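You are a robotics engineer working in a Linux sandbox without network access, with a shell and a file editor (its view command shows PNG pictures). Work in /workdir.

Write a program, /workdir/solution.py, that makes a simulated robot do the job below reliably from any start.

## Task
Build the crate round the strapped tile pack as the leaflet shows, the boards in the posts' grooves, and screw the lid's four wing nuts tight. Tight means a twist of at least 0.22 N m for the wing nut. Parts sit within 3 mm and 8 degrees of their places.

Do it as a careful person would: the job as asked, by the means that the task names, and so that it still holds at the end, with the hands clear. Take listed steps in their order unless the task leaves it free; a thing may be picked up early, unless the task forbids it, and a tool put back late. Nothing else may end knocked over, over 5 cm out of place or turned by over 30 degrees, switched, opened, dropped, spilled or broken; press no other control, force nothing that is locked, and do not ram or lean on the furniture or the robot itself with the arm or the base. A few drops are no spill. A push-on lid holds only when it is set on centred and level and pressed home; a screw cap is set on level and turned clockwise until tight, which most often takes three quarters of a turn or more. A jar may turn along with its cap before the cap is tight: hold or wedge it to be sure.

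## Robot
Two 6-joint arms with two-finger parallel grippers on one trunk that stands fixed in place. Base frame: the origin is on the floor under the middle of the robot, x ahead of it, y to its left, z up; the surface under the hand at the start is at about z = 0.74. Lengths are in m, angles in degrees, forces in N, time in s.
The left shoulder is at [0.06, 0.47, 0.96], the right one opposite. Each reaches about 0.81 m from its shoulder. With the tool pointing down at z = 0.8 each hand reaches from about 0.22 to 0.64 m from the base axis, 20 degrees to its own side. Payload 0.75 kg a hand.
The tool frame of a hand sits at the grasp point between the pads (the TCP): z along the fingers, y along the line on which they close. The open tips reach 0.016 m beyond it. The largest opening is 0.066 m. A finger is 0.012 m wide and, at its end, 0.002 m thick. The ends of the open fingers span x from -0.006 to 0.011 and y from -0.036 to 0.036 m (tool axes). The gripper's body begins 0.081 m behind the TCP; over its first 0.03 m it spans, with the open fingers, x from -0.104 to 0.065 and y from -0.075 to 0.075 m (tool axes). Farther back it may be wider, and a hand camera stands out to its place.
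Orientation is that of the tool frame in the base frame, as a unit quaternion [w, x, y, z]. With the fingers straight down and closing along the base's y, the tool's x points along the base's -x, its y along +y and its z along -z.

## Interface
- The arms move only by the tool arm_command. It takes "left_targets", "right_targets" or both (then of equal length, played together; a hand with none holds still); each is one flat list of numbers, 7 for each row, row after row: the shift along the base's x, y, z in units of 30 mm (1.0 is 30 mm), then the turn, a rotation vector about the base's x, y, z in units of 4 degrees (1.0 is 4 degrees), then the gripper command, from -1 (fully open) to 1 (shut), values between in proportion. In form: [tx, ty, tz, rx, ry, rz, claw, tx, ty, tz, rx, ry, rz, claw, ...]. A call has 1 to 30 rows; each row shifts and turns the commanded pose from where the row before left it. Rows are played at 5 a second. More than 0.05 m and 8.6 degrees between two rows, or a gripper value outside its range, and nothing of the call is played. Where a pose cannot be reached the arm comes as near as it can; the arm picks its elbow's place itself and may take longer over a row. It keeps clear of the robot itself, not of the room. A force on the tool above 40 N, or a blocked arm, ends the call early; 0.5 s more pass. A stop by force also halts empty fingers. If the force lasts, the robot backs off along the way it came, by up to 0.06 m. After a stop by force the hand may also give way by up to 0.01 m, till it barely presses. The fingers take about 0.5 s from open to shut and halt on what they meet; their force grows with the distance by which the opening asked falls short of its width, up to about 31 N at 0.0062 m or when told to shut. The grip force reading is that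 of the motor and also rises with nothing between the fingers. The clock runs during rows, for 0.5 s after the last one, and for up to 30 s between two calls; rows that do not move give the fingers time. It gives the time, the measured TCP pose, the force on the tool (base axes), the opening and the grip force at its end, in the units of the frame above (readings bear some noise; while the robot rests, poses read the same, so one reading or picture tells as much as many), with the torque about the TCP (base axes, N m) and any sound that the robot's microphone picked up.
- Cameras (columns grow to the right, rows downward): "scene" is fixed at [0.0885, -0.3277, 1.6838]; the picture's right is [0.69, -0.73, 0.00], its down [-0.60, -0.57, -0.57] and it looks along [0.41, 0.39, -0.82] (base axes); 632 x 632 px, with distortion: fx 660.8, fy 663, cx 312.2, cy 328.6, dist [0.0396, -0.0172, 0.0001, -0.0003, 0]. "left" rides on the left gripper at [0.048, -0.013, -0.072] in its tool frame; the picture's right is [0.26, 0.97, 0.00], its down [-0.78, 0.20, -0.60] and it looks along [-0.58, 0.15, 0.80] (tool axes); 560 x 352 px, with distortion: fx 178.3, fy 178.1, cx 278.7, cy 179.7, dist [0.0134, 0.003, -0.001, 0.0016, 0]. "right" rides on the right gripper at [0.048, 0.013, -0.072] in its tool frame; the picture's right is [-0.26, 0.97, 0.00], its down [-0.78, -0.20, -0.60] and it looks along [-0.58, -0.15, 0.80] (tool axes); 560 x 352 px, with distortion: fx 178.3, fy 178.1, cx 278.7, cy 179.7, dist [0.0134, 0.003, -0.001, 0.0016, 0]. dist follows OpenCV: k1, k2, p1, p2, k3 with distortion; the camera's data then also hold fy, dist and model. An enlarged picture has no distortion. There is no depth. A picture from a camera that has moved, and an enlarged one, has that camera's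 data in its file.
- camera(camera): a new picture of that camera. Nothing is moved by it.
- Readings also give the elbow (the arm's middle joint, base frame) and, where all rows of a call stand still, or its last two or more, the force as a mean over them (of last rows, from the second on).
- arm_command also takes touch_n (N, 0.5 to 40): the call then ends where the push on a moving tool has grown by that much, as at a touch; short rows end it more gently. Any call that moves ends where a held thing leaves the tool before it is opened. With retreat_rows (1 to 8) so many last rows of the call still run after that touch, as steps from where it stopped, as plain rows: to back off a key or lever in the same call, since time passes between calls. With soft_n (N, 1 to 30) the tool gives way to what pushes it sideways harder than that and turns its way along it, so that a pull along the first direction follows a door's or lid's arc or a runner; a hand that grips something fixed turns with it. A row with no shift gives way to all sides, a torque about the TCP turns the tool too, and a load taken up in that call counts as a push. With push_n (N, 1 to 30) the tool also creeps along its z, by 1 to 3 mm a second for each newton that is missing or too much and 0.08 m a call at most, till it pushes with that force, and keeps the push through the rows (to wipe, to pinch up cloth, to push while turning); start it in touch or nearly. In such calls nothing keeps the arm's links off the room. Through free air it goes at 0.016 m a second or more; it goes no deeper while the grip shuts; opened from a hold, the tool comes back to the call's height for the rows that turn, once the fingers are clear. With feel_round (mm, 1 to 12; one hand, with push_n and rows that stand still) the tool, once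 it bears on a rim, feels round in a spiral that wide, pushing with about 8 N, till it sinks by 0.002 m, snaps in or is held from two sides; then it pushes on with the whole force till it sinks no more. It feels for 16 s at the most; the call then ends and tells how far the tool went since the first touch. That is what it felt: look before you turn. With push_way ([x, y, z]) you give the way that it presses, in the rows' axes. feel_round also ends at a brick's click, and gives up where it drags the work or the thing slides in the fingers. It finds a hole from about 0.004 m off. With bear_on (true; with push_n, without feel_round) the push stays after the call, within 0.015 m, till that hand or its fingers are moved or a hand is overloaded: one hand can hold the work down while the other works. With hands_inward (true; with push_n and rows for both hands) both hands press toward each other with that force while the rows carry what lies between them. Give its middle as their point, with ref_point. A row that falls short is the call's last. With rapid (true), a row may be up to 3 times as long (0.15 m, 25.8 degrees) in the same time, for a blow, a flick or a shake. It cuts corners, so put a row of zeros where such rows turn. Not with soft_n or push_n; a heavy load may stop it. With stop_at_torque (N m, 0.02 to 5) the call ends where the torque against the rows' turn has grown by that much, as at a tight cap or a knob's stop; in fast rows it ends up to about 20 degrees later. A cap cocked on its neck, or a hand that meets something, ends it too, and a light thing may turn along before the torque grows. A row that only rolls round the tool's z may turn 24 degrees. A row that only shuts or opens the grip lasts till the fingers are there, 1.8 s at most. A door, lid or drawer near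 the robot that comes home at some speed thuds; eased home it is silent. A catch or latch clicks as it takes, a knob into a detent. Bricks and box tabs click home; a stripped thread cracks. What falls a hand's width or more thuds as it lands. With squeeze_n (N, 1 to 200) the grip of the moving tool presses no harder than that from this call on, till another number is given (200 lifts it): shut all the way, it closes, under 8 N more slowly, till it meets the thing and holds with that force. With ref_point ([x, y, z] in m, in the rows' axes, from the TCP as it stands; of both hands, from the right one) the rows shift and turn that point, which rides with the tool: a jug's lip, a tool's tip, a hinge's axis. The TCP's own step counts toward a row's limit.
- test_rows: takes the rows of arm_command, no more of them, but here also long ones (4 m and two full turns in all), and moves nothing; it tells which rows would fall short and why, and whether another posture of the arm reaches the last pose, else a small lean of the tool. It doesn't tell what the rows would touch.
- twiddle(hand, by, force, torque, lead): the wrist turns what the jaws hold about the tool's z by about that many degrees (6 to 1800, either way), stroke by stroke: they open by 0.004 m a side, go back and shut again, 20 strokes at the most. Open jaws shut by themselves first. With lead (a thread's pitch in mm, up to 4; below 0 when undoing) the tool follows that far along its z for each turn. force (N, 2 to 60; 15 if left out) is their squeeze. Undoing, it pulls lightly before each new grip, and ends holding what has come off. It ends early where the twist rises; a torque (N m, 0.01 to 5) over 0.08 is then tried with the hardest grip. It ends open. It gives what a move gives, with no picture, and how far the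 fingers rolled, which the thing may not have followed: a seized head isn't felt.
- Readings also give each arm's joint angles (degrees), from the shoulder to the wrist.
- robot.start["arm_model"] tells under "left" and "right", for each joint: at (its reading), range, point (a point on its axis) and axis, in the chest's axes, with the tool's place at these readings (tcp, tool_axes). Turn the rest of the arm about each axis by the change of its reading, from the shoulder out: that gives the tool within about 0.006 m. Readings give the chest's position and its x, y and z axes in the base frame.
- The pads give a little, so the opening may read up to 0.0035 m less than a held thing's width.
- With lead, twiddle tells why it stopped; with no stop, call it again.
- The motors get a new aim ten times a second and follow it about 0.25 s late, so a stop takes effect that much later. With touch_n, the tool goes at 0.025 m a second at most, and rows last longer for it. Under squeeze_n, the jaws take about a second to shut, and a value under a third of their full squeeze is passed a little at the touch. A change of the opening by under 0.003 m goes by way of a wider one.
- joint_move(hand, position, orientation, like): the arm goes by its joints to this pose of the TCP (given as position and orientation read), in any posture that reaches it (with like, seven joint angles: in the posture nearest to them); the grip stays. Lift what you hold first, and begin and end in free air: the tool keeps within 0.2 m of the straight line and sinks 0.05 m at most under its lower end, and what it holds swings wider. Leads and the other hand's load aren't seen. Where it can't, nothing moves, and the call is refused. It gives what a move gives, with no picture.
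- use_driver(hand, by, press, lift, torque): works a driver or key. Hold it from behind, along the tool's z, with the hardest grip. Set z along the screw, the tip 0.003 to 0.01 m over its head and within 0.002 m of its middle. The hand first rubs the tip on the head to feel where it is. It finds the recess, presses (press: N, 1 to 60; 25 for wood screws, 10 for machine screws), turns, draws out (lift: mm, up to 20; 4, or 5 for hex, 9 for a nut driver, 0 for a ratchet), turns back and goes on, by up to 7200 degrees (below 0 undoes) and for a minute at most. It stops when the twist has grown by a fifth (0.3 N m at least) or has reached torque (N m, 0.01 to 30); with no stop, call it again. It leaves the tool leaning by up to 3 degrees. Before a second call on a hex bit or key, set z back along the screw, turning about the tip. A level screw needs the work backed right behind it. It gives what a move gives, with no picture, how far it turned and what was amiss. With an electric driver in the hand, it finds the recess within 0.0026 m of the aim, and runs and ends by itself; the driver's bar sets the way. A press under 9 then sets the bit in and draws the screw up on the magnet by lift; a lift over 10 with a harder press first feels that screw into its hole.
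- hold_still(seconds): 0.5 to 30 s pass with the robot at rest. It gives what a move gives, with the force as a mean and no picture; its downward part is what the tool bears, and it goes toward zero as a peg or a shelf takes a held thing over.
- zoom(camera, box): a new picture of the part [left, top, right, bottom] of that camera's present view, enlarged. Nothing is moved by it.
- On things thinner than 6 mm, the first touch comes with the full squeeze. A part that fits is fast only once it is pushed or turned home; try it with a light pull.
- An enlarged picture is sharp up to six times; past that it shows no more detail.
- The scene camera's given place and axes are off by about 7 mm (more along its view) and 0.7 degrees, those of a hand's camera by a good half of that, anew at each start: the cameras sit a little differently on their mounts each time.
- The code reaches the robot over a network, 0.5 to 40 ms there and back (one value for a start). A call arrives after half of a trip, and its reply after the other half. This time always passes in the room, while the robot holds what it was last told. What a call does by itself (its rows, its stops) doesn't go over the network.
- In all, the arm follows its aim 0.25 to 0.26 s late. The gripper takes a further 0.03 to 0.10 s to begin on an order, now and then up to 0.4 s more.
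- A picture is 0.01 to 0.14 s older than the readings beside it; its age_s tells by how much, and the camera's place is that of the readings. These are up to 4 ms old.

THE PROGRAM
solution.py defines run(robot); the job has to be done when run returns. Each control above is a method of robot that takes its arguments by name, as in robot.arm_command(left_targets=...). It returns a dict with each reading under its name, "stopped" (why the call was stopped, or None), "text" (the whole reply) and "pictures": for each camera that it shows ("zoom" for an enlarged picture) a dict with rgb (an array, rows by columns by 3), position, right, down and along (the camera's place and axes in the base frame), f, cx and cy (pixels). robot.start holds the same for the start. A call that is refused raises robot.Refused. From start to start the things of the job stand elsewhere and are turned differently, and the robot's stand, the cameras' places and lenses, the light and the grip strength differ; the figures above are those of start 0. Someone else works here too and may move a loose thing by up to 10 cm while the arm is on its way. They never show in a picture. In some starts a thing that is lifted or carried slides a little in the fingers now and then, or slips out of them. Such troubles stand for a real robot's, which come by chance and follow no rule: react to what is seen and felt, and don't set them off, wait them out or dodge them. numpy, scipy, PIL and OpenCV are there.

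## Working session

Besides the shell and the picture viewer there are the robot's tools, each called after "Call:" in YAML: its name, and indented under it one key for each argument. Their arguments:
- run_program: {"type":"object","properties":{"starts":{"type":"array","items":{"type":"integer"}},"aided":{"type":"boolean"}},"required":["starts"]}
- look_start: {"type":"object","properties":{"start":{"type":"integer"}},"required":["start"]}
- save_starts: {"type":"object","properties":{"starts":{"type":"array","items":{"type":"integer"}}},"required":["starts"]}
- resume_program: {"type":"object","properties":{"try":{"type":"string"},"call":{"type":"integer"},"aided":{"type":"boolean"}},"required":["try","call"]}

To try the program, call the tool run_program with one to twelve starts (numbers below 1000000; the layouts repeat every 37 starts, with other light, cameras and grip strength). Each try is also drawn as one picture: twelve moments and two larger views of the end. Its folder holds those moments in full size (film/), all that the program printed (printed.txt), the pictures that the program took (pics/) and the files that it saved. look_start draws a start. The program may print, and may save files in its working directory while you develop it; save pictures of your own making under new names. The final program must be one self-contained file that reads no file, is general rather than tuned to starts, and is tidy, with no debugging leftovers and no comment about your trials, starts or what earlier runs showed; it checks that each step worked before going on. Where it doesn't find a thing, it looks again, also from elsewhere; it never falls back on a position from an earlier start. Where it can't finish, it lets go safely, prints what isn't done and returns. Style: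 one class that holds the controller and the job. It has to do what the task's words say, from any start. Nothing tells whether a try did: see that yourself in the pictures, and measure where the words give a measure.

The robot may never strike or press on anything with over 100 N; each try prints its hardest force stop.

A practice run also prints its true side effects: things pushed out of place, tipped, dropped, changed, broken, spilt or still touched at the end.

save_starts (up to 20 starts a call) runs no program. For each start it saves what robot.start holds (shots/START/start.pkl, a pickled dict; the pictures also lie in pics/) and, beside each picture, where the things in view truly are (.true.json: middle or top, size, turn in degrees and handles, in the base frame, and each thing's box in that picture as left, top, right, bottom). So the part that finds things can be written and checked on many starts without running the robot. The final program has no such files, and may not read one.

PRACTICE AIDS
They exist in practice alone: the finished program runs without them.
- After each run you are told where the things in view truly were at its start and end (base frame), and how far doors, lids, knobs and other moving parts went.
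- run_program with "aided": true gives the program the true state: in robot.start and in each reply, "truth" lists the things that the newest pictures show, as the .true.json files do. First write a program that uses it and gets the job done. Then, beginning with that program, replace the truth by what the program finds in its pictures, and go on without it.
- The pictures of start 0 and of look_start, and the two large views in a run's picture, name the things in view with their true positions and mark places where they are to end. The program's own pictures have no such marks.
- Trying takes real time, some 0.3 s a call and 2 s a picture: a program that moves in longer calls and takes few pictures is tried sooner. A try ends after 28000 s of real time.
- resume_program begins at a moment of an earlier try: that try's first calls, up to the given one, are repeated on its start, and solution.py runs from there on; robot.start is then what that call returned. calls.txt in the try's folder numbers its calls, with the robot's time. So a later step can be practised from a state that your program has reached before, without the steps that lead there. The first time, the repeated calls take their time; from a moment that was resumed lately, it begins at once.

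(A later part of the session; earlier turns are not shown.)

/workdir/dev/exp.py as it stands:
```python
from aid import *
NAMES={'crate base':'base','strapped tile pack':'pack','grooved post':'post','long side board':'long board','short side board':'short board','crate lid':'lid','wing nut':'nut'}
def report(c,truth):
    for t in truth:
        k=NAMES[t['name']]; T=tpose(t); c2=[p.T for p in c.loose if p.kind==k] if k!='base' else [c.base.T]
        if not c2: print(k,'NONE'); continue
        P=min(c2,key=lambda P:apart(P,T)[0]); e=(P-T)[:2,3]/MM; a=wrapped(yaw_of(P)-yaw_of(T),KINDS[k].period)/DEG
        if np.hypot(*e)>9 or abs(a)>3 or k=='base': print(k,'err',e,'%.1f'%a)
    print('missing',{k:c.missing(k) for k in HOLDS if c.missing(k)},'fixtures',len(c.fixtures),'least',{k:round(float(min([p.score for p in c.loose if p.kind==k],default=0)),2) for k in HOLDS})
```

```bash
cd /workdir/runs/052_start168; ls; sed -n '1331,1339p' calls.txt | cut -c1-260; cat ../../dev/short.py; sed -n 1,40p ../../dev/devc.py | cut -c1-220
```

```text
calls.txt
ck
dbg
film
film.png
log.txt
ms
pics
printed.txt
solution.py
st
1331 1927.8 s arm_command
1332 1928.8 s arm_command
1333 1929.5 s joint_move
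1334 1930.2 s arm_command
1335 1932.0 s arm_command
1336 1932.7 s arm_command
1337 1933.6 s arm_command
1338 1934.4 s arm_command
1339 1935.1 s arm_command
import sys; sys.path.insert(0,'/workdir/dev')
from devc import *
def run(robot):
    c=begin(robot); t=time.process_time(); c.keep=True
    if len(STEPS)==6: del STEPS[2:4]
    try: c.build()
    finally:
        dump(c); c.say('seated',len(c.seated),'cpu %.0f'%(time.process_time()-t),loud=True)
from exp import *
import os,sys
class Counting:
    def __init__(s,robot,n=0): s._r=robot; s.n=n; s.start=robot.start; s.Refused=robot.Refused; s.time=robot.start['time']; s.last=robot.start
    def __getattr__(s,k):
        f=getattr(s._r,k)
        def g(*a,**kw):
            s.n+=1; r=f(*a,**kw); s.time=r.get('time',s.time); s.last=r if 'left_contact_force' in r else s.last; s.truth=r.get('truth') or getattr(s,'truth',None); return r
        return g
def dump(c):
    os.makedirs('ck',exist_ok=True)
    pickle.dump({k:v for k,v in vars(c).items() if k not in('robot','log')},open('ck/%d.pkl'%c.robot.n,'wb'))
def load(cls,robot,path):
    c=cls.__new__(cls); vars(c).update(pickle.load(open(path,'rb'))); c.robot=Counting(robot,int(os.path.basename(path)[:-4]))
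    c.base.shape=BASE
    for p in c.seated: p.place=p.place and min((s for _,ss in STEPS for s in ss if s.kind==p.kind),key=lambda s:np.linalg.norm((s.poses[0]-p.seat)[:3,3]))
    for p in c.loose+c.seated: p.shape=KINDS[p.kind].shape
    return c
def f1(x): return np.array2string(np.asarray(x,float),precision=1,suppress_small=True,separator=' ').replace('\n','')
def pc(A,B):
    x=pose_change(inverse(A)@B); return f1(x[:3]/MM)+f1(x[3:]/DEG)
class Dev(CrateBuilder):
    pics=True; keep=False
    def say(c,*a,loud=False):
        open('log.txt','a').write(' '.join(map(str,['%d %.0fs'%(c.robot.n,c.robot.time),*a]))+'\n')
        if loud: print('%d %.0fs'%(c.robot.n,c.robot.time),*a,flush=True)
    def shot(c,tag,ims,n=2):
        if c.pics:
            os.makedirs('dbg',exist_ok=True); save('dbg/%04d_%s.jpg'%(c.robot.n,tag),ims,n)
    def trace(c,tag,*a):
        if tag=='calibrated': c.say(a[0].hand,a[1],'err max %.1f'%a[2].max())
        elif tag=='survey': pickle.dump([slim(v) for v in a[0] if v],open('survey%d.pkl'%c.robot.n,'wb'))
        elif tag=='over': c.say('  over',f1(a[0]/MM),f1(a[1]/DEG))
        elif tag=='refit':
            v,part,fit,others=a; c.say('refit',part.kind,pc(part.T,fit.T),'%.2f/%.2f/%d'%(fit.score,fit.weakest,fit.count)); c.shot(tag,[draw(v,fit.shape,fit.T,others=others)],1)
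        elif tag=='grip':
            v,arm,fit=a; c.say('grip',arm.hand,pc(c.load(arm).T,fit.T),'%.2f/%.2f/%d'%(fit.score,fit.weakest,fit.count)); c.shot(tag,[draw(v,fit.shape,fit.T)],1)
        elif tag=='measure':
            fits,things,others,views,arm=a
            if c.keep or fits[1].shape.high[2]<0.035: os.makedirs('ms',exist_ok=True); pickle.dump(dict(things=things,others=others,views=[slim(v) for v in views],tool=c.tool(arm),hold=arm.hold),open('ms/%d.pkl'%c.robot.
```

```bash
cd /workdir/src; sed -n 60,176p a_geometry.py; grep -n "NUT" b_shapes.py | head; grep -n "def nut_shape" -A16 b_shapes.py
```

```text
def apply(T, points):
    return np.asarray(points) @ T[:3, :3].T + T[:3, 3]


def raised(T, height):
    return pose(UP * height) @ T


def on_table(x, y, yaw):
    return pose([x, y, TABLE], turn_z(yaw))


def yaw_of(T):
    return np.arctan2(T[1, 0], T[0, 0])


def levelled(T, foot=0.0):
    """The pose set upright, that high above the table."""
    return raised(on_table(*T[:2, 3], yaw_of(T)), foot)


def wrapped(angle, period=2 * np.pi):
    return (angle + period / 2) % period - period / 2


def unit(v):
    return v / np.linalg.norm(v)


def small_pose(x):
    return pose(x[:3], rotation(x[3:]))


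def pose_change(T):
    return np.r_[T[:3, 3], rotation_vector(T[:3, :3])]


def between(A, B, share):
    turn = rotation_vector(B[:3, :3] @ A[:3, :3].T)
    return pose(A[:3, 3] + (B[:3, 3] - A[:3, 3]) * share, rotation(turn * share) @ A[:3, :3])


def apart(A, B):
    """Distance and angle between two poses."""
    x = pose_change(inverse(A) @ B)
    return np.linalg.norm(x[:3]), np.linalg.norm(x[3:])


def pointing(place, heading, tilt):
    """Tool pose whose fingers point down, leaning by tilt toward the heading."""
    return pose(place, turn_z(heading) @ turn_y(np.pi - tilt))


def arm_chain(stand, q):
    """Tool pose, elbow, wrist and the six joint axes of the arm whose shoulder has the pose stand."""
    waist = stand[:3, :3] @ turn_z(q[0])
    elbow = stand[:3, 3] + (waist @ turn_y(q[1] + ARM_BEND))[:, 2] * UPPER_ARM
    forearm = waist @ turn_y(q[1] + q[2])
    wrist = elbow + forearm[:, 2] * FOREARM
    rolled = forearm @ turn_z(q[3])
    R = rolled @ turn_y(q[4]) @ turn_z(q[5])
    axes = np.array([waist[:, 2], waist[:, 1], waist[:, 1], forearm[:, 2], rolled[:, 1], R[:, 2]])
    return pose(wrist + R[:, 2] * HAND_LENGTH, R), elbow, wrist, axes


def tool_at(stand, q):
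    return arm_chain(stand, q)[0]


def joints_for(stand, T):
    """Elbow-up joint angles for the tool pose T; the arm is stretched toward a pose that is too far."""
    T = inverse(stand) @ T
    wrist = T[:3, 3] - HAND_LENGTH * T[:3, 2]
    d = min(max(np.linalg.norm(wrist), 0.02), UPPER_ARM + FOREARM - 1e-6)
    lean = np.arctan2(np.hypot(wrist[0], wrist[1]), wrist[2])
    waist = np.arctan2(wrist[1], wrist[0])
    shoulder = lean - np.arccos((UPPER_ARM ** 2 + d * d - FOREARM ** 2) / (2 * UPPER_ARM * d)) - ARM_BEND
    pitch = lean + np.arccos((FOREARM ** 2 + d * d - UPPER_ARM ** 2) / (2 * FOREARM * d))
    M = (turn_z(waist) @ turn_y(pitch)).T @ T[:3, :3]
    return np.array([waist, shoulder, pitch - shoulder, np.arctan2(M[1, 2], M[0, 2]),
                     np.arctan2(np.hypot(M[0, 2], M[1, 2]), M[2, 2]), np.arctan2(M[2, 1], -M[2, 0])])


def within_reach(q):
    return bool(((q > JOINT_LOW) & (q < JOINT_HIGH)).all())


def sag_and_play(q):
    """How far each joint hangs behind its aim by weight, and how far friction lets it stop to either side of that."""
    T, elbow, wrist, _ = arm_chain(pose(), q)
    at_elbow, at_wrist, at_tool = np.array([elbow, wrist, T[:3, 3]]) @ turn_z(q[0])[:, 0]
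    sag = [0, -2.5 * at_wrist - 0.6 * (at_tool - at_wrist), -1.3 * (at_wrist - at_elbow) - 0.5 * (at_tool - at_wrist), 0, 0, 0]
    return np.array(sag) * DEG, np.array([0.14, 0.6 + abs(at_wrist), 0.4, 0.14, 0.28, 0.13]) * DEG


def reading_pose(reply, hand):
    w, *v = reply[hand + "_orientation"]
    return pose(reply[hand + "_position"], rotation(unit(np.array(v)) * 2 * np.arctan2(np.linalg.norm(v), w)))


def reading_joints(reply, hand):
    """Joint angles that agree best with both the angles and the tool pose of a reply."""
    q = np.delete(reply[hand + "_joint angles"], 2) * DEG * JOINT_SIGNS[hand]
    (T, elbow, wrist, axes), read = arm_chain(pose(SHOULDER[hand]), q), reading_pose(reply, hand)
    levers = T[:3, 3] - np.array([SHOULDER[hand]] * 2 + [elbow] + [wrist] * 3)
    slopes = np.vstack([10 * np.cross(axes, levers).T, axes.T, np.eye(6)])
    errors = np.r_[10 * (read - T)[:3, 3], rotation_vector(read[:3, :3] @ T[:3, :3].T), np.zeros(6)]
    return q + np.linalg.lstsq(slopes, errors, rcond=None)[0]


def claw_for(gap):
    return float(np.clip(1 - 2 * gap / 0.066, -1, 1))


def picture_pose(picture):
    u, _, vt = np.linalg.svd(np.array([picture["right"], picture["down"], picture["along"]]).T)
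    return pose(picture["position"], u @ vt)
126:def nut_shape():
127-    """The wings stand out along x."""
128-    edges, solids = circle(0, 0, 8.5, 4.25, 20) + circle(0, 0, 8.5, 8.9, 28), [solid(-6.3, 6.3, -6.3, 6.3, 0, 8.4)]
129-    wing = [(6.3, 8.5), (12.5, 19.7), (17, 19.7), (19, 16), (19, 10)]
130-    for a in (-1, 1):
131-        edges += [(a * x0, y, z0, a * x1, y, z1) for (x0, z0), (x1, z1) in zip(wing, wing[1:]) for y in (-2.1, 2.1)]
132-        edges += [(a * 19, -2.1, 16, a * 19, 2.1, 16)]
133-        solids += [solid(a * 6.4, a * 12.5, -2.1, 2.1, 3, 9.5), solid(a * 12.5, a * 17, -2.1, 2.1, 7, 19.7),
134-                   solid(a * 10, a * 19, -2.1, 2.1, 9, 15), solid(-3, 3, 0, a * 8.3, 0, 8.4)]
135-    return make_shape(edges, solids, 1.2)
136-
137-
138-def leaflet_shape():
139-    def on_face(y, up):
140-        return up * 0.52, y, up * 0.854
141-
142-    edges = [(*on_face(-y, up), *on_face(y, up)) for y, up in ((211, 1), (203, 96), (203, 184), (203, 271), (211, 301))]
```

```bash
cd /workdir/runs; awk '$1>=1255 && $1<=1440' 052_start148/log.txt | grep -v "  over" | cut -c1-200 | head -70
```

```text
1255 1813s stroke [-0.6  2.2 22.7] q5 145 twist -0.00 gap 21.7 Fo [-1.1, -3.4, 0.9] 
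1263 1829s stroke [ 1.6 -0.6 23.8] q5 144 twist 0.14 gap 24.4 Fo [-1.1, -1.6, 0.0] 
1270 1841s stroke [ 0.2  1.  25.5] q5 144 twist 0.21 gap 23.0 Fo [-1.4, -0.4, 0.2] 
1277 1856s stroke [ 3.6  1.8 24.4] q5 144 twist 0.13 gap 21.6 Fo [-0.8, -1.3, 1.1] 
1284 1868s stroke [ 0.  -0.4 25.5] q5 144 twist 0.09 gap 21.8 Fo [0.3, 0.0, 0.3] 
1291 1881s stroke [ 0.  -1.1 23.8] q5 144 twist 0.05 gap 21.5 Fo [-0.1, -0.2, 1.5] 
1298 1893s stroke [-0.2 -0.4 24.7] q5 144 twist 0.08 gap 22.1 Fo [0.0, -1.3, 0.0] 
1304 1903s stroke [-1.   0.3 22.7] q5 144 twist 0.12 gap 22.0 Fo [-0.3, 0.9, 0.9] 
1311 1915s stroke [ 0.5 -0.4 24.8] q5 144 twist 0.05 gap 22.0 Fo [1.0, -0.5, -0.7] 
1320 1938s stroke [-0.5 -0.5 24.5] q5 144 twist 0.08 gap 21.9 Fo [0.0, 0.3, 0.0] 
1327 1959s stroke [ 0.1  0.8 24. ] q5 145 twist 0.09 gap 21.8 Fo [-0.5, 0.3, -1.0] 
1335 1984s stroke [ 0.  -0.2 23. ] q5 145 twist 0.09 gap 21.6 Fo [-0.5, -0.1, 0.4] 
1342 2006s stroke [ 0.7 -1.3 26.3] q5 145 twist 0.07 gap 22.3 Fo [0.1, -0.2, -0.3] 
1349 2027s stroke [ 0.3  1.  24.7] q5 144 twist 0.08 gap 21.9 Fo [0.4, 0.3, -0.4] 
1349 2027s TROUBLE the nut does not get tight ['<lambda>', 'fill_seat', 'tighten', 'run_down']
1357 2038s measure [ 0.  0. -0.][-0.  0. -0.] 0.00/104 | [-0.1 -0.  -0.4][-0.  -0.   2.1] 0.01/526 | [ 0.3  0.5 -0.1][0.1 0.2 0.7] 0.05/680 cam [0. 0. 0.][0. 0. 0.]
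1357 2038s TROUBLE the crate is not where it was ['<lambda>', 'fill_seat', 'tighten', 'measure', 'lose']
1360 2047s refit base [41.4 29.4  0.1][ 0.8 -0.1  2.8] 0.48/0.41/716
1366 2057s measure [ 0. -0.  0.][ 0. -0.  0.] 0.00/0 | [-0.4  0.1  2.8][-0.1  0.1 -3.1] 0.18/500 | [0.2 0.1 0.8][-0.2 -0.1  0.1] 0.61/822 cam [0. 0. 0.][0. 0. 0.]
1376 2084s stroke [-0.1  1.4 26.7] q5 145 twist 0.12 gap 21.5 Fo [-0.9, -3.4, 1.1] 
1385 2113s stroke [-0.9 -0.6 26.6] q5 144 twist 0.16 gap 21.9 Fo [-0.4, -1.9, 0.9] 
1392 2137s stroke [-0.9  1.  26.7] q5 144 twist 0.14 gap 21.9 Fo [0.0, -0.9, -0.4] 
1401 2165s stroke [-1.3  1.4 27.4] q5 145 twist 0.16 gap 21.3 Fo [0.1, 0.3, 0.0] 
1408 2189s stroke [-1.2  1.6 27.1] q5 145 twist 0.16 gap 21.5 Fo [-0.5, 0.0, -1.0] 
1415 2214s stroke [-0.4  1.3 27.5] q5 145 twist 0.13 gap 21.5 Fo [-0.6, -1.4, -0.5] 
1415 2214s TROUBLE the nut does not get tight ['<lambda>', 'fill_seat', 'tighten', 'run_down']
1423 2226s measure [ 0.4 -0.7  0.2][0. 0. 0.] 0.66/96 | [-0.8 -0.1  0.7][ 0.5 -0.1 -5.1] 0.52/538 | [-0.  -0.   0.2][ 0.1 -0.2 -0.1] 0.67/691 cam [0. 0. 0.][0. 0. 0.]
1430 2240s stopped stopped in row 28 (left hand): the torque grew by the amount asked; the commanded pose is now the measured one
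1430 2240s stroke [-0.7 -0.2 26. ] q5 23 twist 0.02 gap 21.6 Fo [-3.7, -2.1, -2.2] stopped in row 28 (left hand): the torque grew by the amount
1438 2248s stroke [ 0.7 -0.8 24.2] q5 7 twist 0.05 gap 21.8 Fo [-1.5, -0.5, -0.4] 
1439 2249s stroke [ 0.7 -0.9 24.3] q5 9 twist 0.07 gap 21.8 Fo [-1.9, -0.9, -0.5] 
1440 2250s stroke [ 0.8 -0.9 24.4] q5 11 twist 0.07 gap 21.8 Fo [-0.8, -0.4, -1.2] 
```

```bash
cd /workdir/src; cat g_handle.py
```

```text
    # ------------------------------------------------------------ choosing how to hold a part

    def effort(self, arm, hold, T, above, gap, heights, fall=0.0):
        """How awkward it is to have a part in that hold at T and so far above, and how far short of T the hand has to stop."""
        q = self.reach(arm, T @ hold.G)
        top = None if q is None else self.reach(arm, raised(T @ hold.G, above))
        if top is None or np.abs(top - q).max() > 50 * DEG:
            return np.inf, 0.0
        short = max(0.0, rise_to_clear(heights, arm_points(arm.stand, q, gap)))
        stretch = stretch_cost(min(q[2], top[2]))
        if hold.heavy:
            stretch += max(0.0, 70 * DEG - joints_for(arm.stand, raised(T @ hold.G, 0.13))[2]) / (8 * DEG)
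        return np.inf if short > fall else hold.cost + short / 0.02 + stretch + (q[3] / (70 * DEG)) ** 2, short

    def take_effort(self, arm, hold, T, heights):
        return self.effort(arm, hold, T, 0.045, hold.opening, heights)[0]

    def ways_to_take(self, part, heights, cramped=False):
        """The arms and holds in which a part can be taken up, the easiest first; those like one that failed come late."""
        def shunned(arm, hold):
            return 3 * sum(way.part is part and way.arm is arm and apart(way.hold.G, hold.G)[1] < 25 * DEG for way in self.mishaps)

        holds, alone = HOLDS[part.kind], height_map([part, *self.fixtures], ROOMY)
        if cramped or all(self.take_effort(arm, hold, part.T, alone) > 4 for arm, hold in itertools.product(self.arms, holds)):
            holds = holds + [aslant(hold, side * angle) for hold in holds for side in (-1, 1) for angle in (4, 8, 13, 19, 26)]
        return easiest_first(Record(arm=arm, hold=hold, cost=self.take_effort(arm, hold, part.T, heights) + shunned(arm, hold))
                             for arm, hold in itertools.product(self.arms, holds))

    def takeable(self, parts):
        """Those of the parts that can be taken up, each with its ways; with less room to spare only if there are none else."""
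        for margins, cramped in SQUEEZES:
            heights = height_map(self.things(), margins)
            options = [(part, ways) for part in parts for ways in [self.ways_to_take(part, heights, cramped)] if ways]
            if options:
                break
        return sorted(options, key=lambda option: option[1][0].cost)

    def tightness(self, part, things):
        """How cramped the fingers are at a part among the things: 0 where they have room, 3 where they cannot get at it."""
        return next((k for k, (margins, cramped) in enumerate(SQUEEZES)
                     if self.ways_to_take(part, height_map([part, *things], margins), cramped)), len(SQUEEZES))

    def ways_to_seat(self, seats):
        """The arms and holds in which a part can be brought into one of the seats, the easiest first."""
        heights, ways = height_map(self.things(), TIGHT), []
        for seat, arm in itertools.product(seats, self.arms):
            for S, hold in itertools.product(seat.poses, HOLDS[seat.kind]):
                T = self.base.T @ S
                if seat.kind != "nut" or (hold.tilt == 0 and hold.width > 0.03 and joints_for(arm.stand, T @ hold.G)[5] < -115 * DEG):
                    cost, short = self.effort(arm, hold, T, seat.mouth - S[2, 3] + seat.hover, hold.width + RELEASE, heights, seat.fall)
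                    ways.append(Record(arm=arm, hold=hold, seat=seat, S=S, cost=cost, short=short))
        return easiest_first(ways)

    def direct_plan(self, options, puts):
        """A takeable part and a way to seat it that go well together, or None. Parts near the crate are taken first."""
        plans = []
        for part, takes in options:
            distance = min(np.linalg.norm((part.T - self.base.T)[:2, 3]), 0.25)
            plans += [Record(part=part, take=take, put=put, cost=take.cost + put.cost + 10 * distance)
                      for take in takes for put in puts if take.arm is put.arm and (take.hold.square or take.hold) is put.hold]
        return next(iter(easiest_first(plans)), None)

    def roomy_spots(self, part, things, points):
        """Poses at the points that keep a part clear of the things, with costs that prefer roomy and near ones."""
        places = np.array([(x, y, yaw * DEG) for x, y in points for yaw in range(0, 360, 30)]).reshape(-1, 3)
        rooms = looked_up(room_map(things, self.front), spread_on_table(places, footprint(part.shape))).min(1)
        return [(on_table(*place), 0.04 / room + 2 * np.linalg.norm(place[:2] - self.base.T[:2, 3]))
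                for place, room in zip(places, rooms) if room > 0.012]

    def free_spots(self, part, things):
        """Poses in which a part could stand, and their costs: on the table, on top of the crate, or on an empty rack."""
        spots = self.roomy_spots(part, things, itertools.product(np.arange(self.front, 0.64, 0.025), np.arange(-0.45, 0.5, 0.025)))
        if any(other.kind == "lid" for other in self.seated):
            spots += [(self.base.T @ S, 2.0) for S in LID_SPOTS]
        elif "board" in part.kind and self.seated:
            spots += [(self.base.T @ S, 6.0) for S in PACK_SPOTS]
        elif part.kind == "lid":
            racks = [thing for thing in things if thing.shape is RACK]
            middles = [(a.T + b.T)[:2, 3] / 2 for a, b in itertools.combinations(racks, 2) if apart(a.T, b.T)[0] < 0.05]
            spots += [(raised(T, RACK.high[2]), cost + 6) for T, cost in self.roomy_spots(part, without(things, *racks), middles)]
        return map(np.array, zip(*spots))

    def relay_plan(self, part, takes, things, puts=(), limit=np.inf, margins=AMPLE):
        """One of the ways to take a part, and a spot among the things from which one of the puts can be made; or None."""
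        heights, best, (spots, costs) = height_map(things, margins), Record(cost=limit), self.free_spots(part, things)
        puts = easiest_first({(put.arm.hand, id(put.hold)): put for put in puts[::-1]}.values())[:16]
        sides = [(ways, least_costs(ways, spots)) for ways in (puts, takes) if ways]
        bounds = costs + sum(least.min(1) for _, least in sides)
        for k in itertools.takewhile(lambda k: bounds[k] < best.cost, np.argsort(bounds)):
            cost = bounds[k]
            for ways, least in sides:
                rest, cost, take = cost - least[k].min(), np.inf, None
                for i in itertools.takewhile(lambda i: rest + least[k, i] < min(cost, best.cost), np.argsort(least[k])):
                    way = ways[i]
                    total = rest + way.cost + self.take_effort(way.arm, way.hold.square or way.hold, spots[k], heights)
                    cost, take = (total, way) if total < cost else (cost, take)
            if cost < best.cost:
                best = Record(cost=cost, part=part, take=take, T=spots[k])
        return best if best.cost < limit else None

    def easiest_relay(self, options, puts=(), taken=(), ignored=(), limit=np.inf):
        """A plan to stand one of the takeable parts elsewhere, off the taken spots but maybe on ignored parts; or None."""
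        plans = (self.relay_plan(part, takes, [*self.things(part, *ignored), *taken], puts, limit, margins)
                 for margins in (AMPLE, ROOMY)[:1 + (limit == np.inf)] for part, takes in options)
        return next(filter(None, plans), None)

    # ------------------------------------------------------------ taking up and setting down

    def refit(self, arm, part):
        """Corrects the pose of a standing thing from the hand's picture; forgets a loose part that is no longer there."""
        kind, others = KINDS[part.kind], self.things(part)
        view = self.snap(arm, apply(part.T, part.shape.corners), 0.015, 3)
        fit = closest_fit(view, kind, round_about(part.T, 5 * MM), others, (5, 2.5, 1.2, 0.6))
        self.trace("refit", view, part, fit, others)
        least = kind.least * (0.4 if fit.weakest > 0.08 else 0.8)
        if fit.score < least or fit.count < 40 or apart(fit.T, part.T)[1] > 30 * DEG:
            self.lose(part, "the %s is not where it was" % part.kind)
        part.T = levelled(fit.T @ pose(UP * part.shape.high[2]), fit.T[2, 3] - TABLE)

    def lose(self, part, why):
        self.loose, self.seated, self.lost = without(self.loose, part), without(self.seated, part), part
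        raise RuntimeError(why)

    def hover(self, arm, part, hold, **options):
        arm.claw = claw_for(hold.opening)
        self.travel(arm, raised(part.T @ hold.G, clearing(part, hold) + 0.014), **options)

    def grasp(self, arm, part, hold):
        """Comes down on a part and closes the fingers on it; returns its pose in the tool's axes."""
        depth = clearing(part, hold)
        for _ in range(3):
            self.refit(arm, part)
            miss = apply(inverse(raised(part.T @ hold.G, depth)) @ self.tool(arm), PAD) - PAD
            if np.linalg.norm(miss) < 3 * MM:
                break
            self.come_over(arm, raised(part.T @ hold.G, depth), [PAD], 1.2 * MM)
        self.slide(arm, part.T @ hold.G, 0.006)
        self.trace("grasp", apply(inverse(part.T @ hold.G) @ self.tool(arm), PAD) - PAD)
        grip = inverse(self.tool(arm)) @ part.T
        if hold.square:
            self.set_gap(arm, 0, squeeze_n=200 if hold.heavy else 6)
            self.trace("shut", arm.gap)
            self.slide(arm, raised(self.tool(arm), 0.022), 0.004)
        self.set_gap(arm, 0, squeeze_n=200)
        self.trace("shut", arm.gap)
        if not gripping(arm, hold):
            self.set_gap(arm, hold.opening)
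            self.lose(part, "the fingers did not close on the %s" % part.kind)
        return centred(grip, hold.square or hold)

    def pick(self, arm, part, hold):
        """Takes a loose part up."""
        self.mishaps.append(Record(part=part, arm=arm, hold=hold))
        self.hover(arm, part, hold)
        arm.grip = self.grasp(arm, part, hold)
        self.mishaps.pop()
        arm.held, arm.hold = part, hold.square or hold
        self.slide(arm, raised(self.tool(arm), 0.03), 0.006)
        self.check_grip(arm)
        self.insist_on_grip(arm)

    def load(self, arm):
        """The held part as a thing to be fitted: it may have slid between the pads, but stays square to them."""
        part, T = arm.held, self.tool(arm) @ centred(arm.grip, arm.hold)
        if not gripping(arm, arm.hold):
            arm.held, part.T = None, T
            self.lose(part, "the %s has slipped out of the fingers" % part.kind)
        across = np.abs(arm.hold.G[:3, 1])
        return Record(shape=part.shape, T=T, spread=np.r_[(2 - 1.7 * across) * MM, (0.15 + 2 * across) * DEG])

    def check_grip(self, arm):
        """Makes sure that the hand still has its part and finds how far that has sunk or swung; returns the picture."""
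        thing, pads = self.load(arm), self.tool(arm) @ pose(PAD)
        view = self.snap(arm, apply(thing.T, thing.shape.corners), 0.015, 3)
        starts = [raised(pads @ pose(R=turn_y(swing * DEG)) @ inverse(pads) @ thing.T, -sink * MM)
                  for sink in (0, 6, 12, 18) for swing in (0, -7, 7, -14, 14)]
        fit = best_fit([view], thing.shape, starts, thing.spread, (4, 2, 1, 0.5))
        self.trace("grip", view, arm, fit)
        if fit.score > 0.3 and fit.count > 60:
            arm.grip = inverse(self.tool(arm)) @ fit.T
        return view

    @staticmethod
    def insist_on_grip(arm):
        """Gives up a grip in which the part has swung far, been pushed up or sunk to the fingertips."""
        meant, held_at = apply(arm.hold.G, PAD)[2], apply(inverse(arm.grip), PAD)[2]
        highest = (meant + arm.held.shape.high[2]) / 2 + 4 * MM
        if apart(arm.grip, inverse(arm.hold.G))[1] > 12 * DEG or not meant / 2 < held_at < highest:
            raise RuntimeError("the %s has slid in the fingers" % arm.held.kind)

    def set_down(self, arm, T):
        """Stands the held part at the pose T."""
        part = arm.held
        self.travel(arm, raised(T @ inverse(arm.grip), 0.03))
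        self.check_grip(arm)
        goal = T @ standing_hold(arm)
        self.come_over(arm, raised(goal, 0.007), apply(arm.grip, FEET[part.kind]), 1.5 * MM)
        self.slide(arm, raised(goal, -0.002), 0.003)
        part.T = levelled(self.tool(arm) @ arm.grip, T[2, 3] - TABLE)
        self.let_go(arm, arm.hold.opening)
        self.slide(arm, raised(self.tool(arm), clearing(part, arm.hold) + 0.008), 0.008)
        self.refit(arm, part)

    def let_go(self, arm, gap):
        self.set_gap(arm, gap)
        arm.held = None

    def relay(self, plan):
        """Stands a part elsewhere, and returns it."""
        if plan is None:
            raise RuntimeError("there is no way to bring the next part into reach")
        self.trace("relay", plan)
        self.pick(plan.take.arm, plan.part, plan.take.hold)
        self.set_down(plan.take.arm, plan.T)
        return plan.part

    def stand_aside(self, parts, taken):
        while parts:
            parts = without(parts, self.relay(self.easiest_relay(self.takeable(parts), taken=taken)))

    def make_room(self, parts, taken=()):
        """Stands other parts aside until the fingers can get at one of the given ones."""
        for (margins, cramped), count, part in itertools.product(SQUEEZES, range(5), parts):
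            near = sorted(without(self.loose, part), key=lambda other: apart(other.T, part.T)[0])[:count]
            if self.ways_to_take(part, height_map(self.things(*near), margins), cramped):
                self.stand_aside(near, [*taken, Record(shape=CRATE, T=part.T)])
                return

    def cleared_relay(self, options, puts):
        """A plan to stand a part where nuts have lain, which are first stood aside; or None."""
        nuts = without([part for part in self.loose if part.kind == "nut"], *(part for part, _ in options))
        plan = self.easiest_relay(options, puts, ignored=nuts)
        if plan:
            spot = Record(shape=plan.part.shape, T=plan.T)
            self.stand_aside([nut for nut in nuts if looked_up(room_map([spot], 0), nut.T[:3, 3]) < 0.04], [spot])
        return plan

    # ------------------------------------------------------------ bringing a part into its seat

    def watching_pose(self, put, goals):
        """Where the free hand's camera sees a seat from the side, between its open fingers, clear of the other arm at its goals."""
        arm, heights, lid = put.arm.other, height_map(self.things(), WIDE), put.seat.kind == "lid"
        target, busy = apply(self.base.T, [*put.S[:2, 3], put.seat.mouth - 0.02 * lid]), swept_balls(put.arm, goals)
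        points = apply(inverse(put.hold.G), KINDS[put.seat.kind].shape.corners * [0.7, 0.7, 0.1])
        places = []
        for distance, rise, swing in itertools.product((0.27, 0.33, 0.4)[lid:], (20, 28, 38, 48), range(55, 150, 15)):
            way = turn_z(swing * DEG * arm.side)[:, 0] * np.cos(rise * DEG) + UP * np.sin(rise * DEG)
            eye = target + distance * way
            goal = self.viewpoint(arm, eye, target, off_axis=26 * DEG, aside=7 * DEG * arm.side)
            q = self.reach(arm, goal)
            if (q is not None and q[2] > BENT and room_between(arm_balls(arm.stand, q), busy) > 0.04
                    and rise_to_clear(heights, arm_points(arm.stand, q, 0.066)) < -0.01):
                hidden = blocked(points, apply(inverse(goals[0]), eye), gripper_shape(round(put.hold.width / MM)).solids, 0).mean()
                endways = abs(way @ goals[0][:3, 0]) * (2.5 if "board" in put.seat.kind else 1)
                places.append(Record(goal=goal, cost=3 * hidden + endways + 5 * distance + abs(rise - 26) / 20 + abs(swing - 100) / 90))
        if not places:
            raise RuntimeError("the %s arm finds no place to watch from" % arm.hand)
        return easiest_first(places)[0].goal

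    def attend(self, put, high, low):
        """Takes the working arm to the high pose over a seat, and the other one to where it watches the way down to the low one."""
        self.rise(put.arm)
        turns = range(8 if put.seat.kind == "nut" else 1)
        watcher, goal = put.arm.other, self.watching_pose(put, [high] + [low @ pose(R=turn_z(k * np.pi / 4)) for k in turns])
        watcher.claw = -1.0
        self.travel(watcher, goal)
        self.travel(put.arm, high)
        if self.parked(watcher):
            self.travel(watcher, goal, other_yields=False)

    @staticmethod
    def crate_shape(parts):
        """The base with the given seated parts on it."""
        return joined([Record(shape=BASE, T=pose()), *(Record(shape=part.shape, T=part.seat) for part in parts)])

    def neighbours(self, kind, S):
        """The seated parts whose play matters for a seat: the two posts beside a board, or the lid under a nut."""
        return [part for part in self.seated
                if part.kind == "lid" or ("board" in kind and part.kind == "post" and np.hypot(*(part.seat - S)[:2, 3]) < 0.08)]

    def measure(self, put, part, spread=None):
        """Fits the crate and a part to both hands' pictures. The part is held, or else within the spread of its seat.

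        Returns the part's fit and the pose of its seat; that of a board is taken from the grooves of the posts.
        """
        arm, S, near, start = put.arm, put.S, without(self.neighbours(part.kind, put.S), part), levelled(self.base.T)
        views = [self.check_grip(arm) if arm.held else self.snap(arm, apply(start @ S, part.shape.corners), 0.015, 3)]
        thing = self.load(arm) if arm.held else Record(shape=part.shape, T=start @ part.seat, spread=spread)
        opening = apply(start @ raised(S, put.seat.mouth - S[2, 3]), part.shape.corners * [1, 1, 0])
        whole, own = apply(start, BASE.corners), np.vstack([apply(thing.T, part.shape.corners), opening])
        views += [self.snap(arm.other, whole, 0.01, 6, CAMERA_DOUBT), self.snap(arm.other, own, 0.012, 6, CAMERA_DOUBT)]
        if part.kind == "lid":
            tips = sorted(apply(start, BASE.rods[:, [0, 1, 3]]), key=lambda tip: np.linalg.norm(tip - views[1].camera[:3, 3]))
            views += [self.snap(arm.other, [tip], 0.03, 6, CAMERA_DOUBT) for tip in tips[:2]]
        else:
            views.append(self.snap(arm, whole, 0.0, 3))
        nut = part.kind == "nut"
        frame = [] if nut else [other for other in without(self.seated, *near, part) if other.kind == "post"]
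        rest, others = without(self.seated, part, *near, *frame), self.fixtures + without(self.loose, part)
        rough = best_fit(views, joined(built_on(pose(), near)) if nut else self.crate_shape(frame + near), round_about(start, 4 * MM)[::2],
                         spread_of(4, 1 + nut, 0.3, 2), (5, 2.5, 1), [thing, *others, *built_on(start, rest)], 0.44)
        if nut:
            anchor = Record(shape=rod_end_shape(*S[:2, 3] / MM), T=rough.T, spread=spread_of(0.8, 0.25, 0.02, 0.02))
        else:
            anchor = Record(shape=self.crate_shape(frame), T=levelled(rough.T @ pose(UP * put.seat.mouth)), spread=spread_of(3, 1, 0.3, 2))
        thing.T = thing.T if arm.held else anchor.T @ part.seat
        things = [anchor, thing, *built_on(anchor.T, near)]
        base, fit, *sides = fit_together(views, things, others + built_on(anchor.T, rest))
        self.trace("measure", [base, fit, *sides], things, others + built_on(anchor.T, rest), views, arm)
        if sides[0].score < 0.65 * near[0].score if nut else max(rough.score, base.score) < 0.25:
            self.lose(self.base, "the crate is not where it was")
        self.base.T, goal = levelled(base.T @ pose(UP * put.seat.mouth)), base.T @ S
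        if len(sides) == 2:
            along = goal[:3, 0]
            first, second = sorted(sides, key=lambda side: side.T[:3, 3] @ along)
            ends = [apply(inverse(goal) @ side.T, np.r_[0.011 * np.round(side.T[:3, :2].T @ along * way), 0.104])
                    for side, way in ((first, 1), (second, -1))]
            x, y, _ = ends[1] - ends[0]
            goal = goal @ pose(np.mean(ends, axis=0) * [1, 1, 0], turn_z(np.arctan2(y, x)))
        return fit, goal

    def jiggle(self, arm, T, radius, twist, descent=0.0):
        """Presses the held part down to the pose T while it circles and twists a little, to find its way in."""
        shares = np.arange(1, 41) / 40
        circling = [T @ pose(radius * min(0.3 + share, 1) * turn_z(10 * np.pi * share)[:, 0] + UP * descent * max(1 - 1.25 * share, 0),
                             turn_z(twist * np.sin(7 * np.pi * share))) for share in shares]
        self.follow((arm, [joints_for(arm.stand, P @ inverse(arm.grip)) for P in [*circling, T]]), learn=0)

    def approach(self, put):
        """Brings the held part high over its seat, where the other hand watches it."""
        T = self.base.T @ put.S @ inverse(put.arm.grip)
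        self.attend(put, raised(T, put.seat.mouth - put.S[2, 3] + put.seat.hover), raised(T, put.short))

    def errors_at_mouth(self, put, lean):
        """How far the held part's feet are from the mouth of its seat, and the pose of the seat, shifted lengthwise by the lean."""
        fit, goal = self.measure(put, put.arm.held)
        put.arm.grip, feet, goal = inverse(self.tool(put.arm)) @ fit.T, FEET[put.seat.kind], goal @ pose([lean, 0, 0])
        errors = apply(inverse(raised(goal, put.seat.mouth - put.S[2, 3])) @ fit.T, feet) - feet
        self.trace("align", errors)
        sunk = errors[:, 2] < -put.seat.bite
        return Record(aside=np.hypot(*errors.T[:2]).max(), low=errors[:, 2].min(), high=errors[:, 2].max(),
                      sunk_end=np.sign(feet[sunk, 0].sum()) * (len(feet) == 2),
                      inside=sunk.all() and np.abs(errors[:, :2]).max() < 3.5 * MM), goal

    def enter(self, put):
        """Lines the held part up with its seat and lets it down until it is guided; returns the pose of the seat.

        Where only one end of a part has gone in, the next try is aimed a little toward that end.
        """
        arm, entry, presses, target, lean = put.arm, put.seat.mouth - put.S[2, 3], 0, None, 0.0
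        for attempt in range(18):
            errors, goal = self.errors_at_mouth(put, lean)
            if errors.inside:
                return goal
            if errors.low < MM:
                self.slide(arm, raised(self.tool(arm), 0.008 - errors.low), 0.004)
                lean = np.clip(lean + 0.6 * MM * errors.sunk_end, -1.8 * MM, 1.8 * MM)
            self.insist_on_grip(arm)
            if not (MM < errors.low and errors.high < 8 * MM and errors.aside < put.seat.play * (1 + attempt / 8)):
                seen = raised(goal, entry + 0.005) @ inverse(arm.grip)
                target = between(target, seen, 0.6) if attempt > 1 and target is not None and errors.aside < 3 * MM else seen
                self.come_over(arm, target, apply(arm.grip, FEET[put.seat.kind]), 0.55 * put.seat.play, 7)
                continue
            if presses:
                self.jiggle(arm, raised(goal, entry - 0.006), (1.2 + 0.3 * presses) * MM, (0.4 + 0.2 * presses) * DEG, 0.008)
            else:
                self.slide(arm, raised(goal, entry - 0.006) @ inverse(arm.grip), 0.003)
            presses, target = presses + 1, None
        raise RuntimeError("the %s does not go in" % put.seat.kind)

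    def let_down(self, put, goal):
        """Lowers the held part, which is guided already, as far as the hand can follow it, lets go and checks that it sits."""
        arm, part, entry = put.arm, put.arm.held, put.seat.mouth - put.S[2, 3]
        hand = arm_points(arm.stand, joints_for(arm.stand, goal @ inverse(arm.grip)), arm.hold.width + RELEASE)
        short = np.clip(rise_to_clear(height_map(self.things(), TIGHT), hand), 0, entry - 0.012) if put.seat.fall else 0
        end, out = raised(goal, short - 1.5 * MM), raised(goal, entry + 0.01) @ inverse(arm.grip)
        height = (self.tool(arm) @ arm.grip - end)[2, 3]
        for stop in np.linspace(height, 0, int(height / 0.04) + 2)[1:]:
            left = self.slide(arm, raised(end, stop) @ inverse(arm.grip), 0.006, 0.5 * (stop > 0))
            for radius in (1.0, 1.5, 2.0):
                self.trace("down", (self.tool(arm) @ arm.grip - raised(end, stop))[:3, 3])
                if left < (8 if stop else 4.5) * MM:
                    break
                self.jiggle(arm, raised(end, stop - MM), radius * MM, (3 if part.kind == "post" else 1) * DEG, left + 4 * MM)
                left = (self.tool(arm) @ arm.grip - end)[2, 3] - stop
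            if left > 8 * MM and put.seat.fall and short + stop + left < entry - 0.025:
                break
            if left > 8 * MM:
                self.slide(arm, out, 0.006)
                raise RuntimeError("the %s sticks on its way down" % part.kind)
        released, part.T = self.tool(arm), goal
        self.let_go(arm, arm.hold.width + RELEASE)
        self.slide(arm, raised(released, max(entry * ("board" in part.kind), clearing(part, arm.hold) + 0.008)), 0.008)
        self.count_seated(part, put)
        if not self.sits(put, part, spread_of(1, 2, 1, 1)):
            self.take_back(arm, part, released, out)
        part.place = put.seat

    def take_back(self, arm, part, released, out):
        """Takes a part that does not sit out of the crate again, if it is still where it was let go."""
        why = "the %s does not sit in its place" % part.kind
        self.slide(arm, released, 0.004)
        self.set_gap(arm, 0)
        if not gripping(arm, arm.hold):
            self.set_gap(arm, arm.hold.width + RELEASE)
            self.lose(part, why)
        arm.held, self.loose, self.seated = part, [*self.loose, part], without(self.seated, part)
        self.slide(arm, out, 0.006)
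        raise RuntimeError(why)

    def sits(self, put, part, spread):
        """Whether the pictures show a part that has been let go in its seat, and not beside it or caught above it."""
        fit, goal = self.measure(put, part, spread)
        self.trace("seated", fit, goal)
        top, part.score = part.shape.high * UP, fit.score
        x, y, z = apply(fit.T, top) - apply(goal, top)
        return fit.score > 0.2 and np.hypot(x, y) < 7 * MM and z < (4.5 if part.kind in ("post", "nut") else 8) * MM

    def count_seated(self, part, put):
        part.seat, part.place = put.S, None
        self.loose = without(self.loose, part)
        self.seated.append(part)
```

```bash
cd /workdir/runs; ls 052_start148/dbg | awk -F_ '$1>=1200 && $1<=1425' | tr '\n' ' '; echo; awk '$1>=1225 && $1<=1258' 052_start148/log.txt | cut -c1-200; ls 052_start148/ck | sort -n | tail -12 | tr '\n' ' '
```

```text
1207_refit.jpg 1212_refit.jpg 1219_refit.jpg 1223_grip.jpg 1228_grip.jpg 1231_measure.jpg 1239_grip.jpg 1242_measure.jpg 1244_grip.jpg 1247_measure.jpg 1357_measure.jpg 1360_refit.jpg 1366_measure.jpg 1423_measure.jpg 
1228 1781s grip left [ 0.1  0.1 -0. ][ 0.5 -0.1  0.1] 0.61/0.52/115
1231 1781s measure [-0.6 -0.5  0.1][-0. -0. -0.] 0.42/72 | [ 0.1  0.2 -0.6][-0.3 -0.1  0.1] 0.55/454 | [0.1 0.1 0.2][-0.2  0.   0.1] 0.59/708 cam [0. 0. 0.][0. 0. 0.]
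1231 1781s align [[ 2.  -0.7 16.6]]
1232 1783s   over [[ 1.1 -1.5 -2.5]] [ 0.1 -0.1  0.2]
1233 1784s   over [[ 0.4  1.3 -1.2]] [-0.2  0.1 -0.3]
1234 1786s   over [[-0.5  0.6 -1. ]] [ 0.1 -0.  -0.1]
1235 1788s   over [[-0.9  0.2 -1.2]] [-0.1  0.2 -0.3]
1236 1790s   over [[-0.8  1.5  0.1]] [ 0.1 -0.2 -0.1]
1237 1791s   over [[-0.3  0.7  1.1]] [ 0.1  0.2 -0.2]
1238 1793s   over [[-0.1  0.2  0.5]] [-0.  -0.2  0. ]
1239 1793s grip left [ 0.1 -0.2  0.6][ 0.3 -0.1  0.1] 0.59/0.47/115
1242 1793s measure [-1.2 -0.4  0.2][-0. -0. -0.] 0.43/40 | [ 0.1  0.1 -0.5][-0.4 -0.1  0.1] 0.53/458 | [0.1 0.  0.1][-0.1  0.   0. ] 0.57/714 cam [0. 0. 0.][0. 0. 0.]
1242 1793s align [[-0.1 -0.7  4.2]]
1244 1795s grip left [ 0.  -0.5  0.7][-0.1 -0.   0. ] 0.54/0.43/115
1247 1795s measure [-0.1 -0.4 -0. ][-0.  0. -0.] 0.25/8 | [-0.   0.3 -0.6][ 0.5  0.  -0. ] 0.51/458 | [0.1 0.2 0.3][-0.2 -0.   0.1] 0.56/702 cam [0. 0. 0.][0. 0. 0.]
1247 1795s align [[-0.1 -0.8 -2.2]]
1252 1808s   over [[-0.9  0.6  0.2]] [-0.1  0.2 -0.1]
1255 1813s stroke [-0.6  2.2 22.7] q5 145 twist -0.00 gap 21.7 Fo [-1.1, -3.4, 0.9] 
1258 1819s   over [[ 2.3  0.1 -1.5]] [ 0.3 -0.1 -0.1]
692.pkl 742.pkl 783.pkl 801.pkl 847.pkl 864.pkl 1027.pkl 1046.pkl 1185.pkl 1207.pkl 1461.pkl 1598.pkl 
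```

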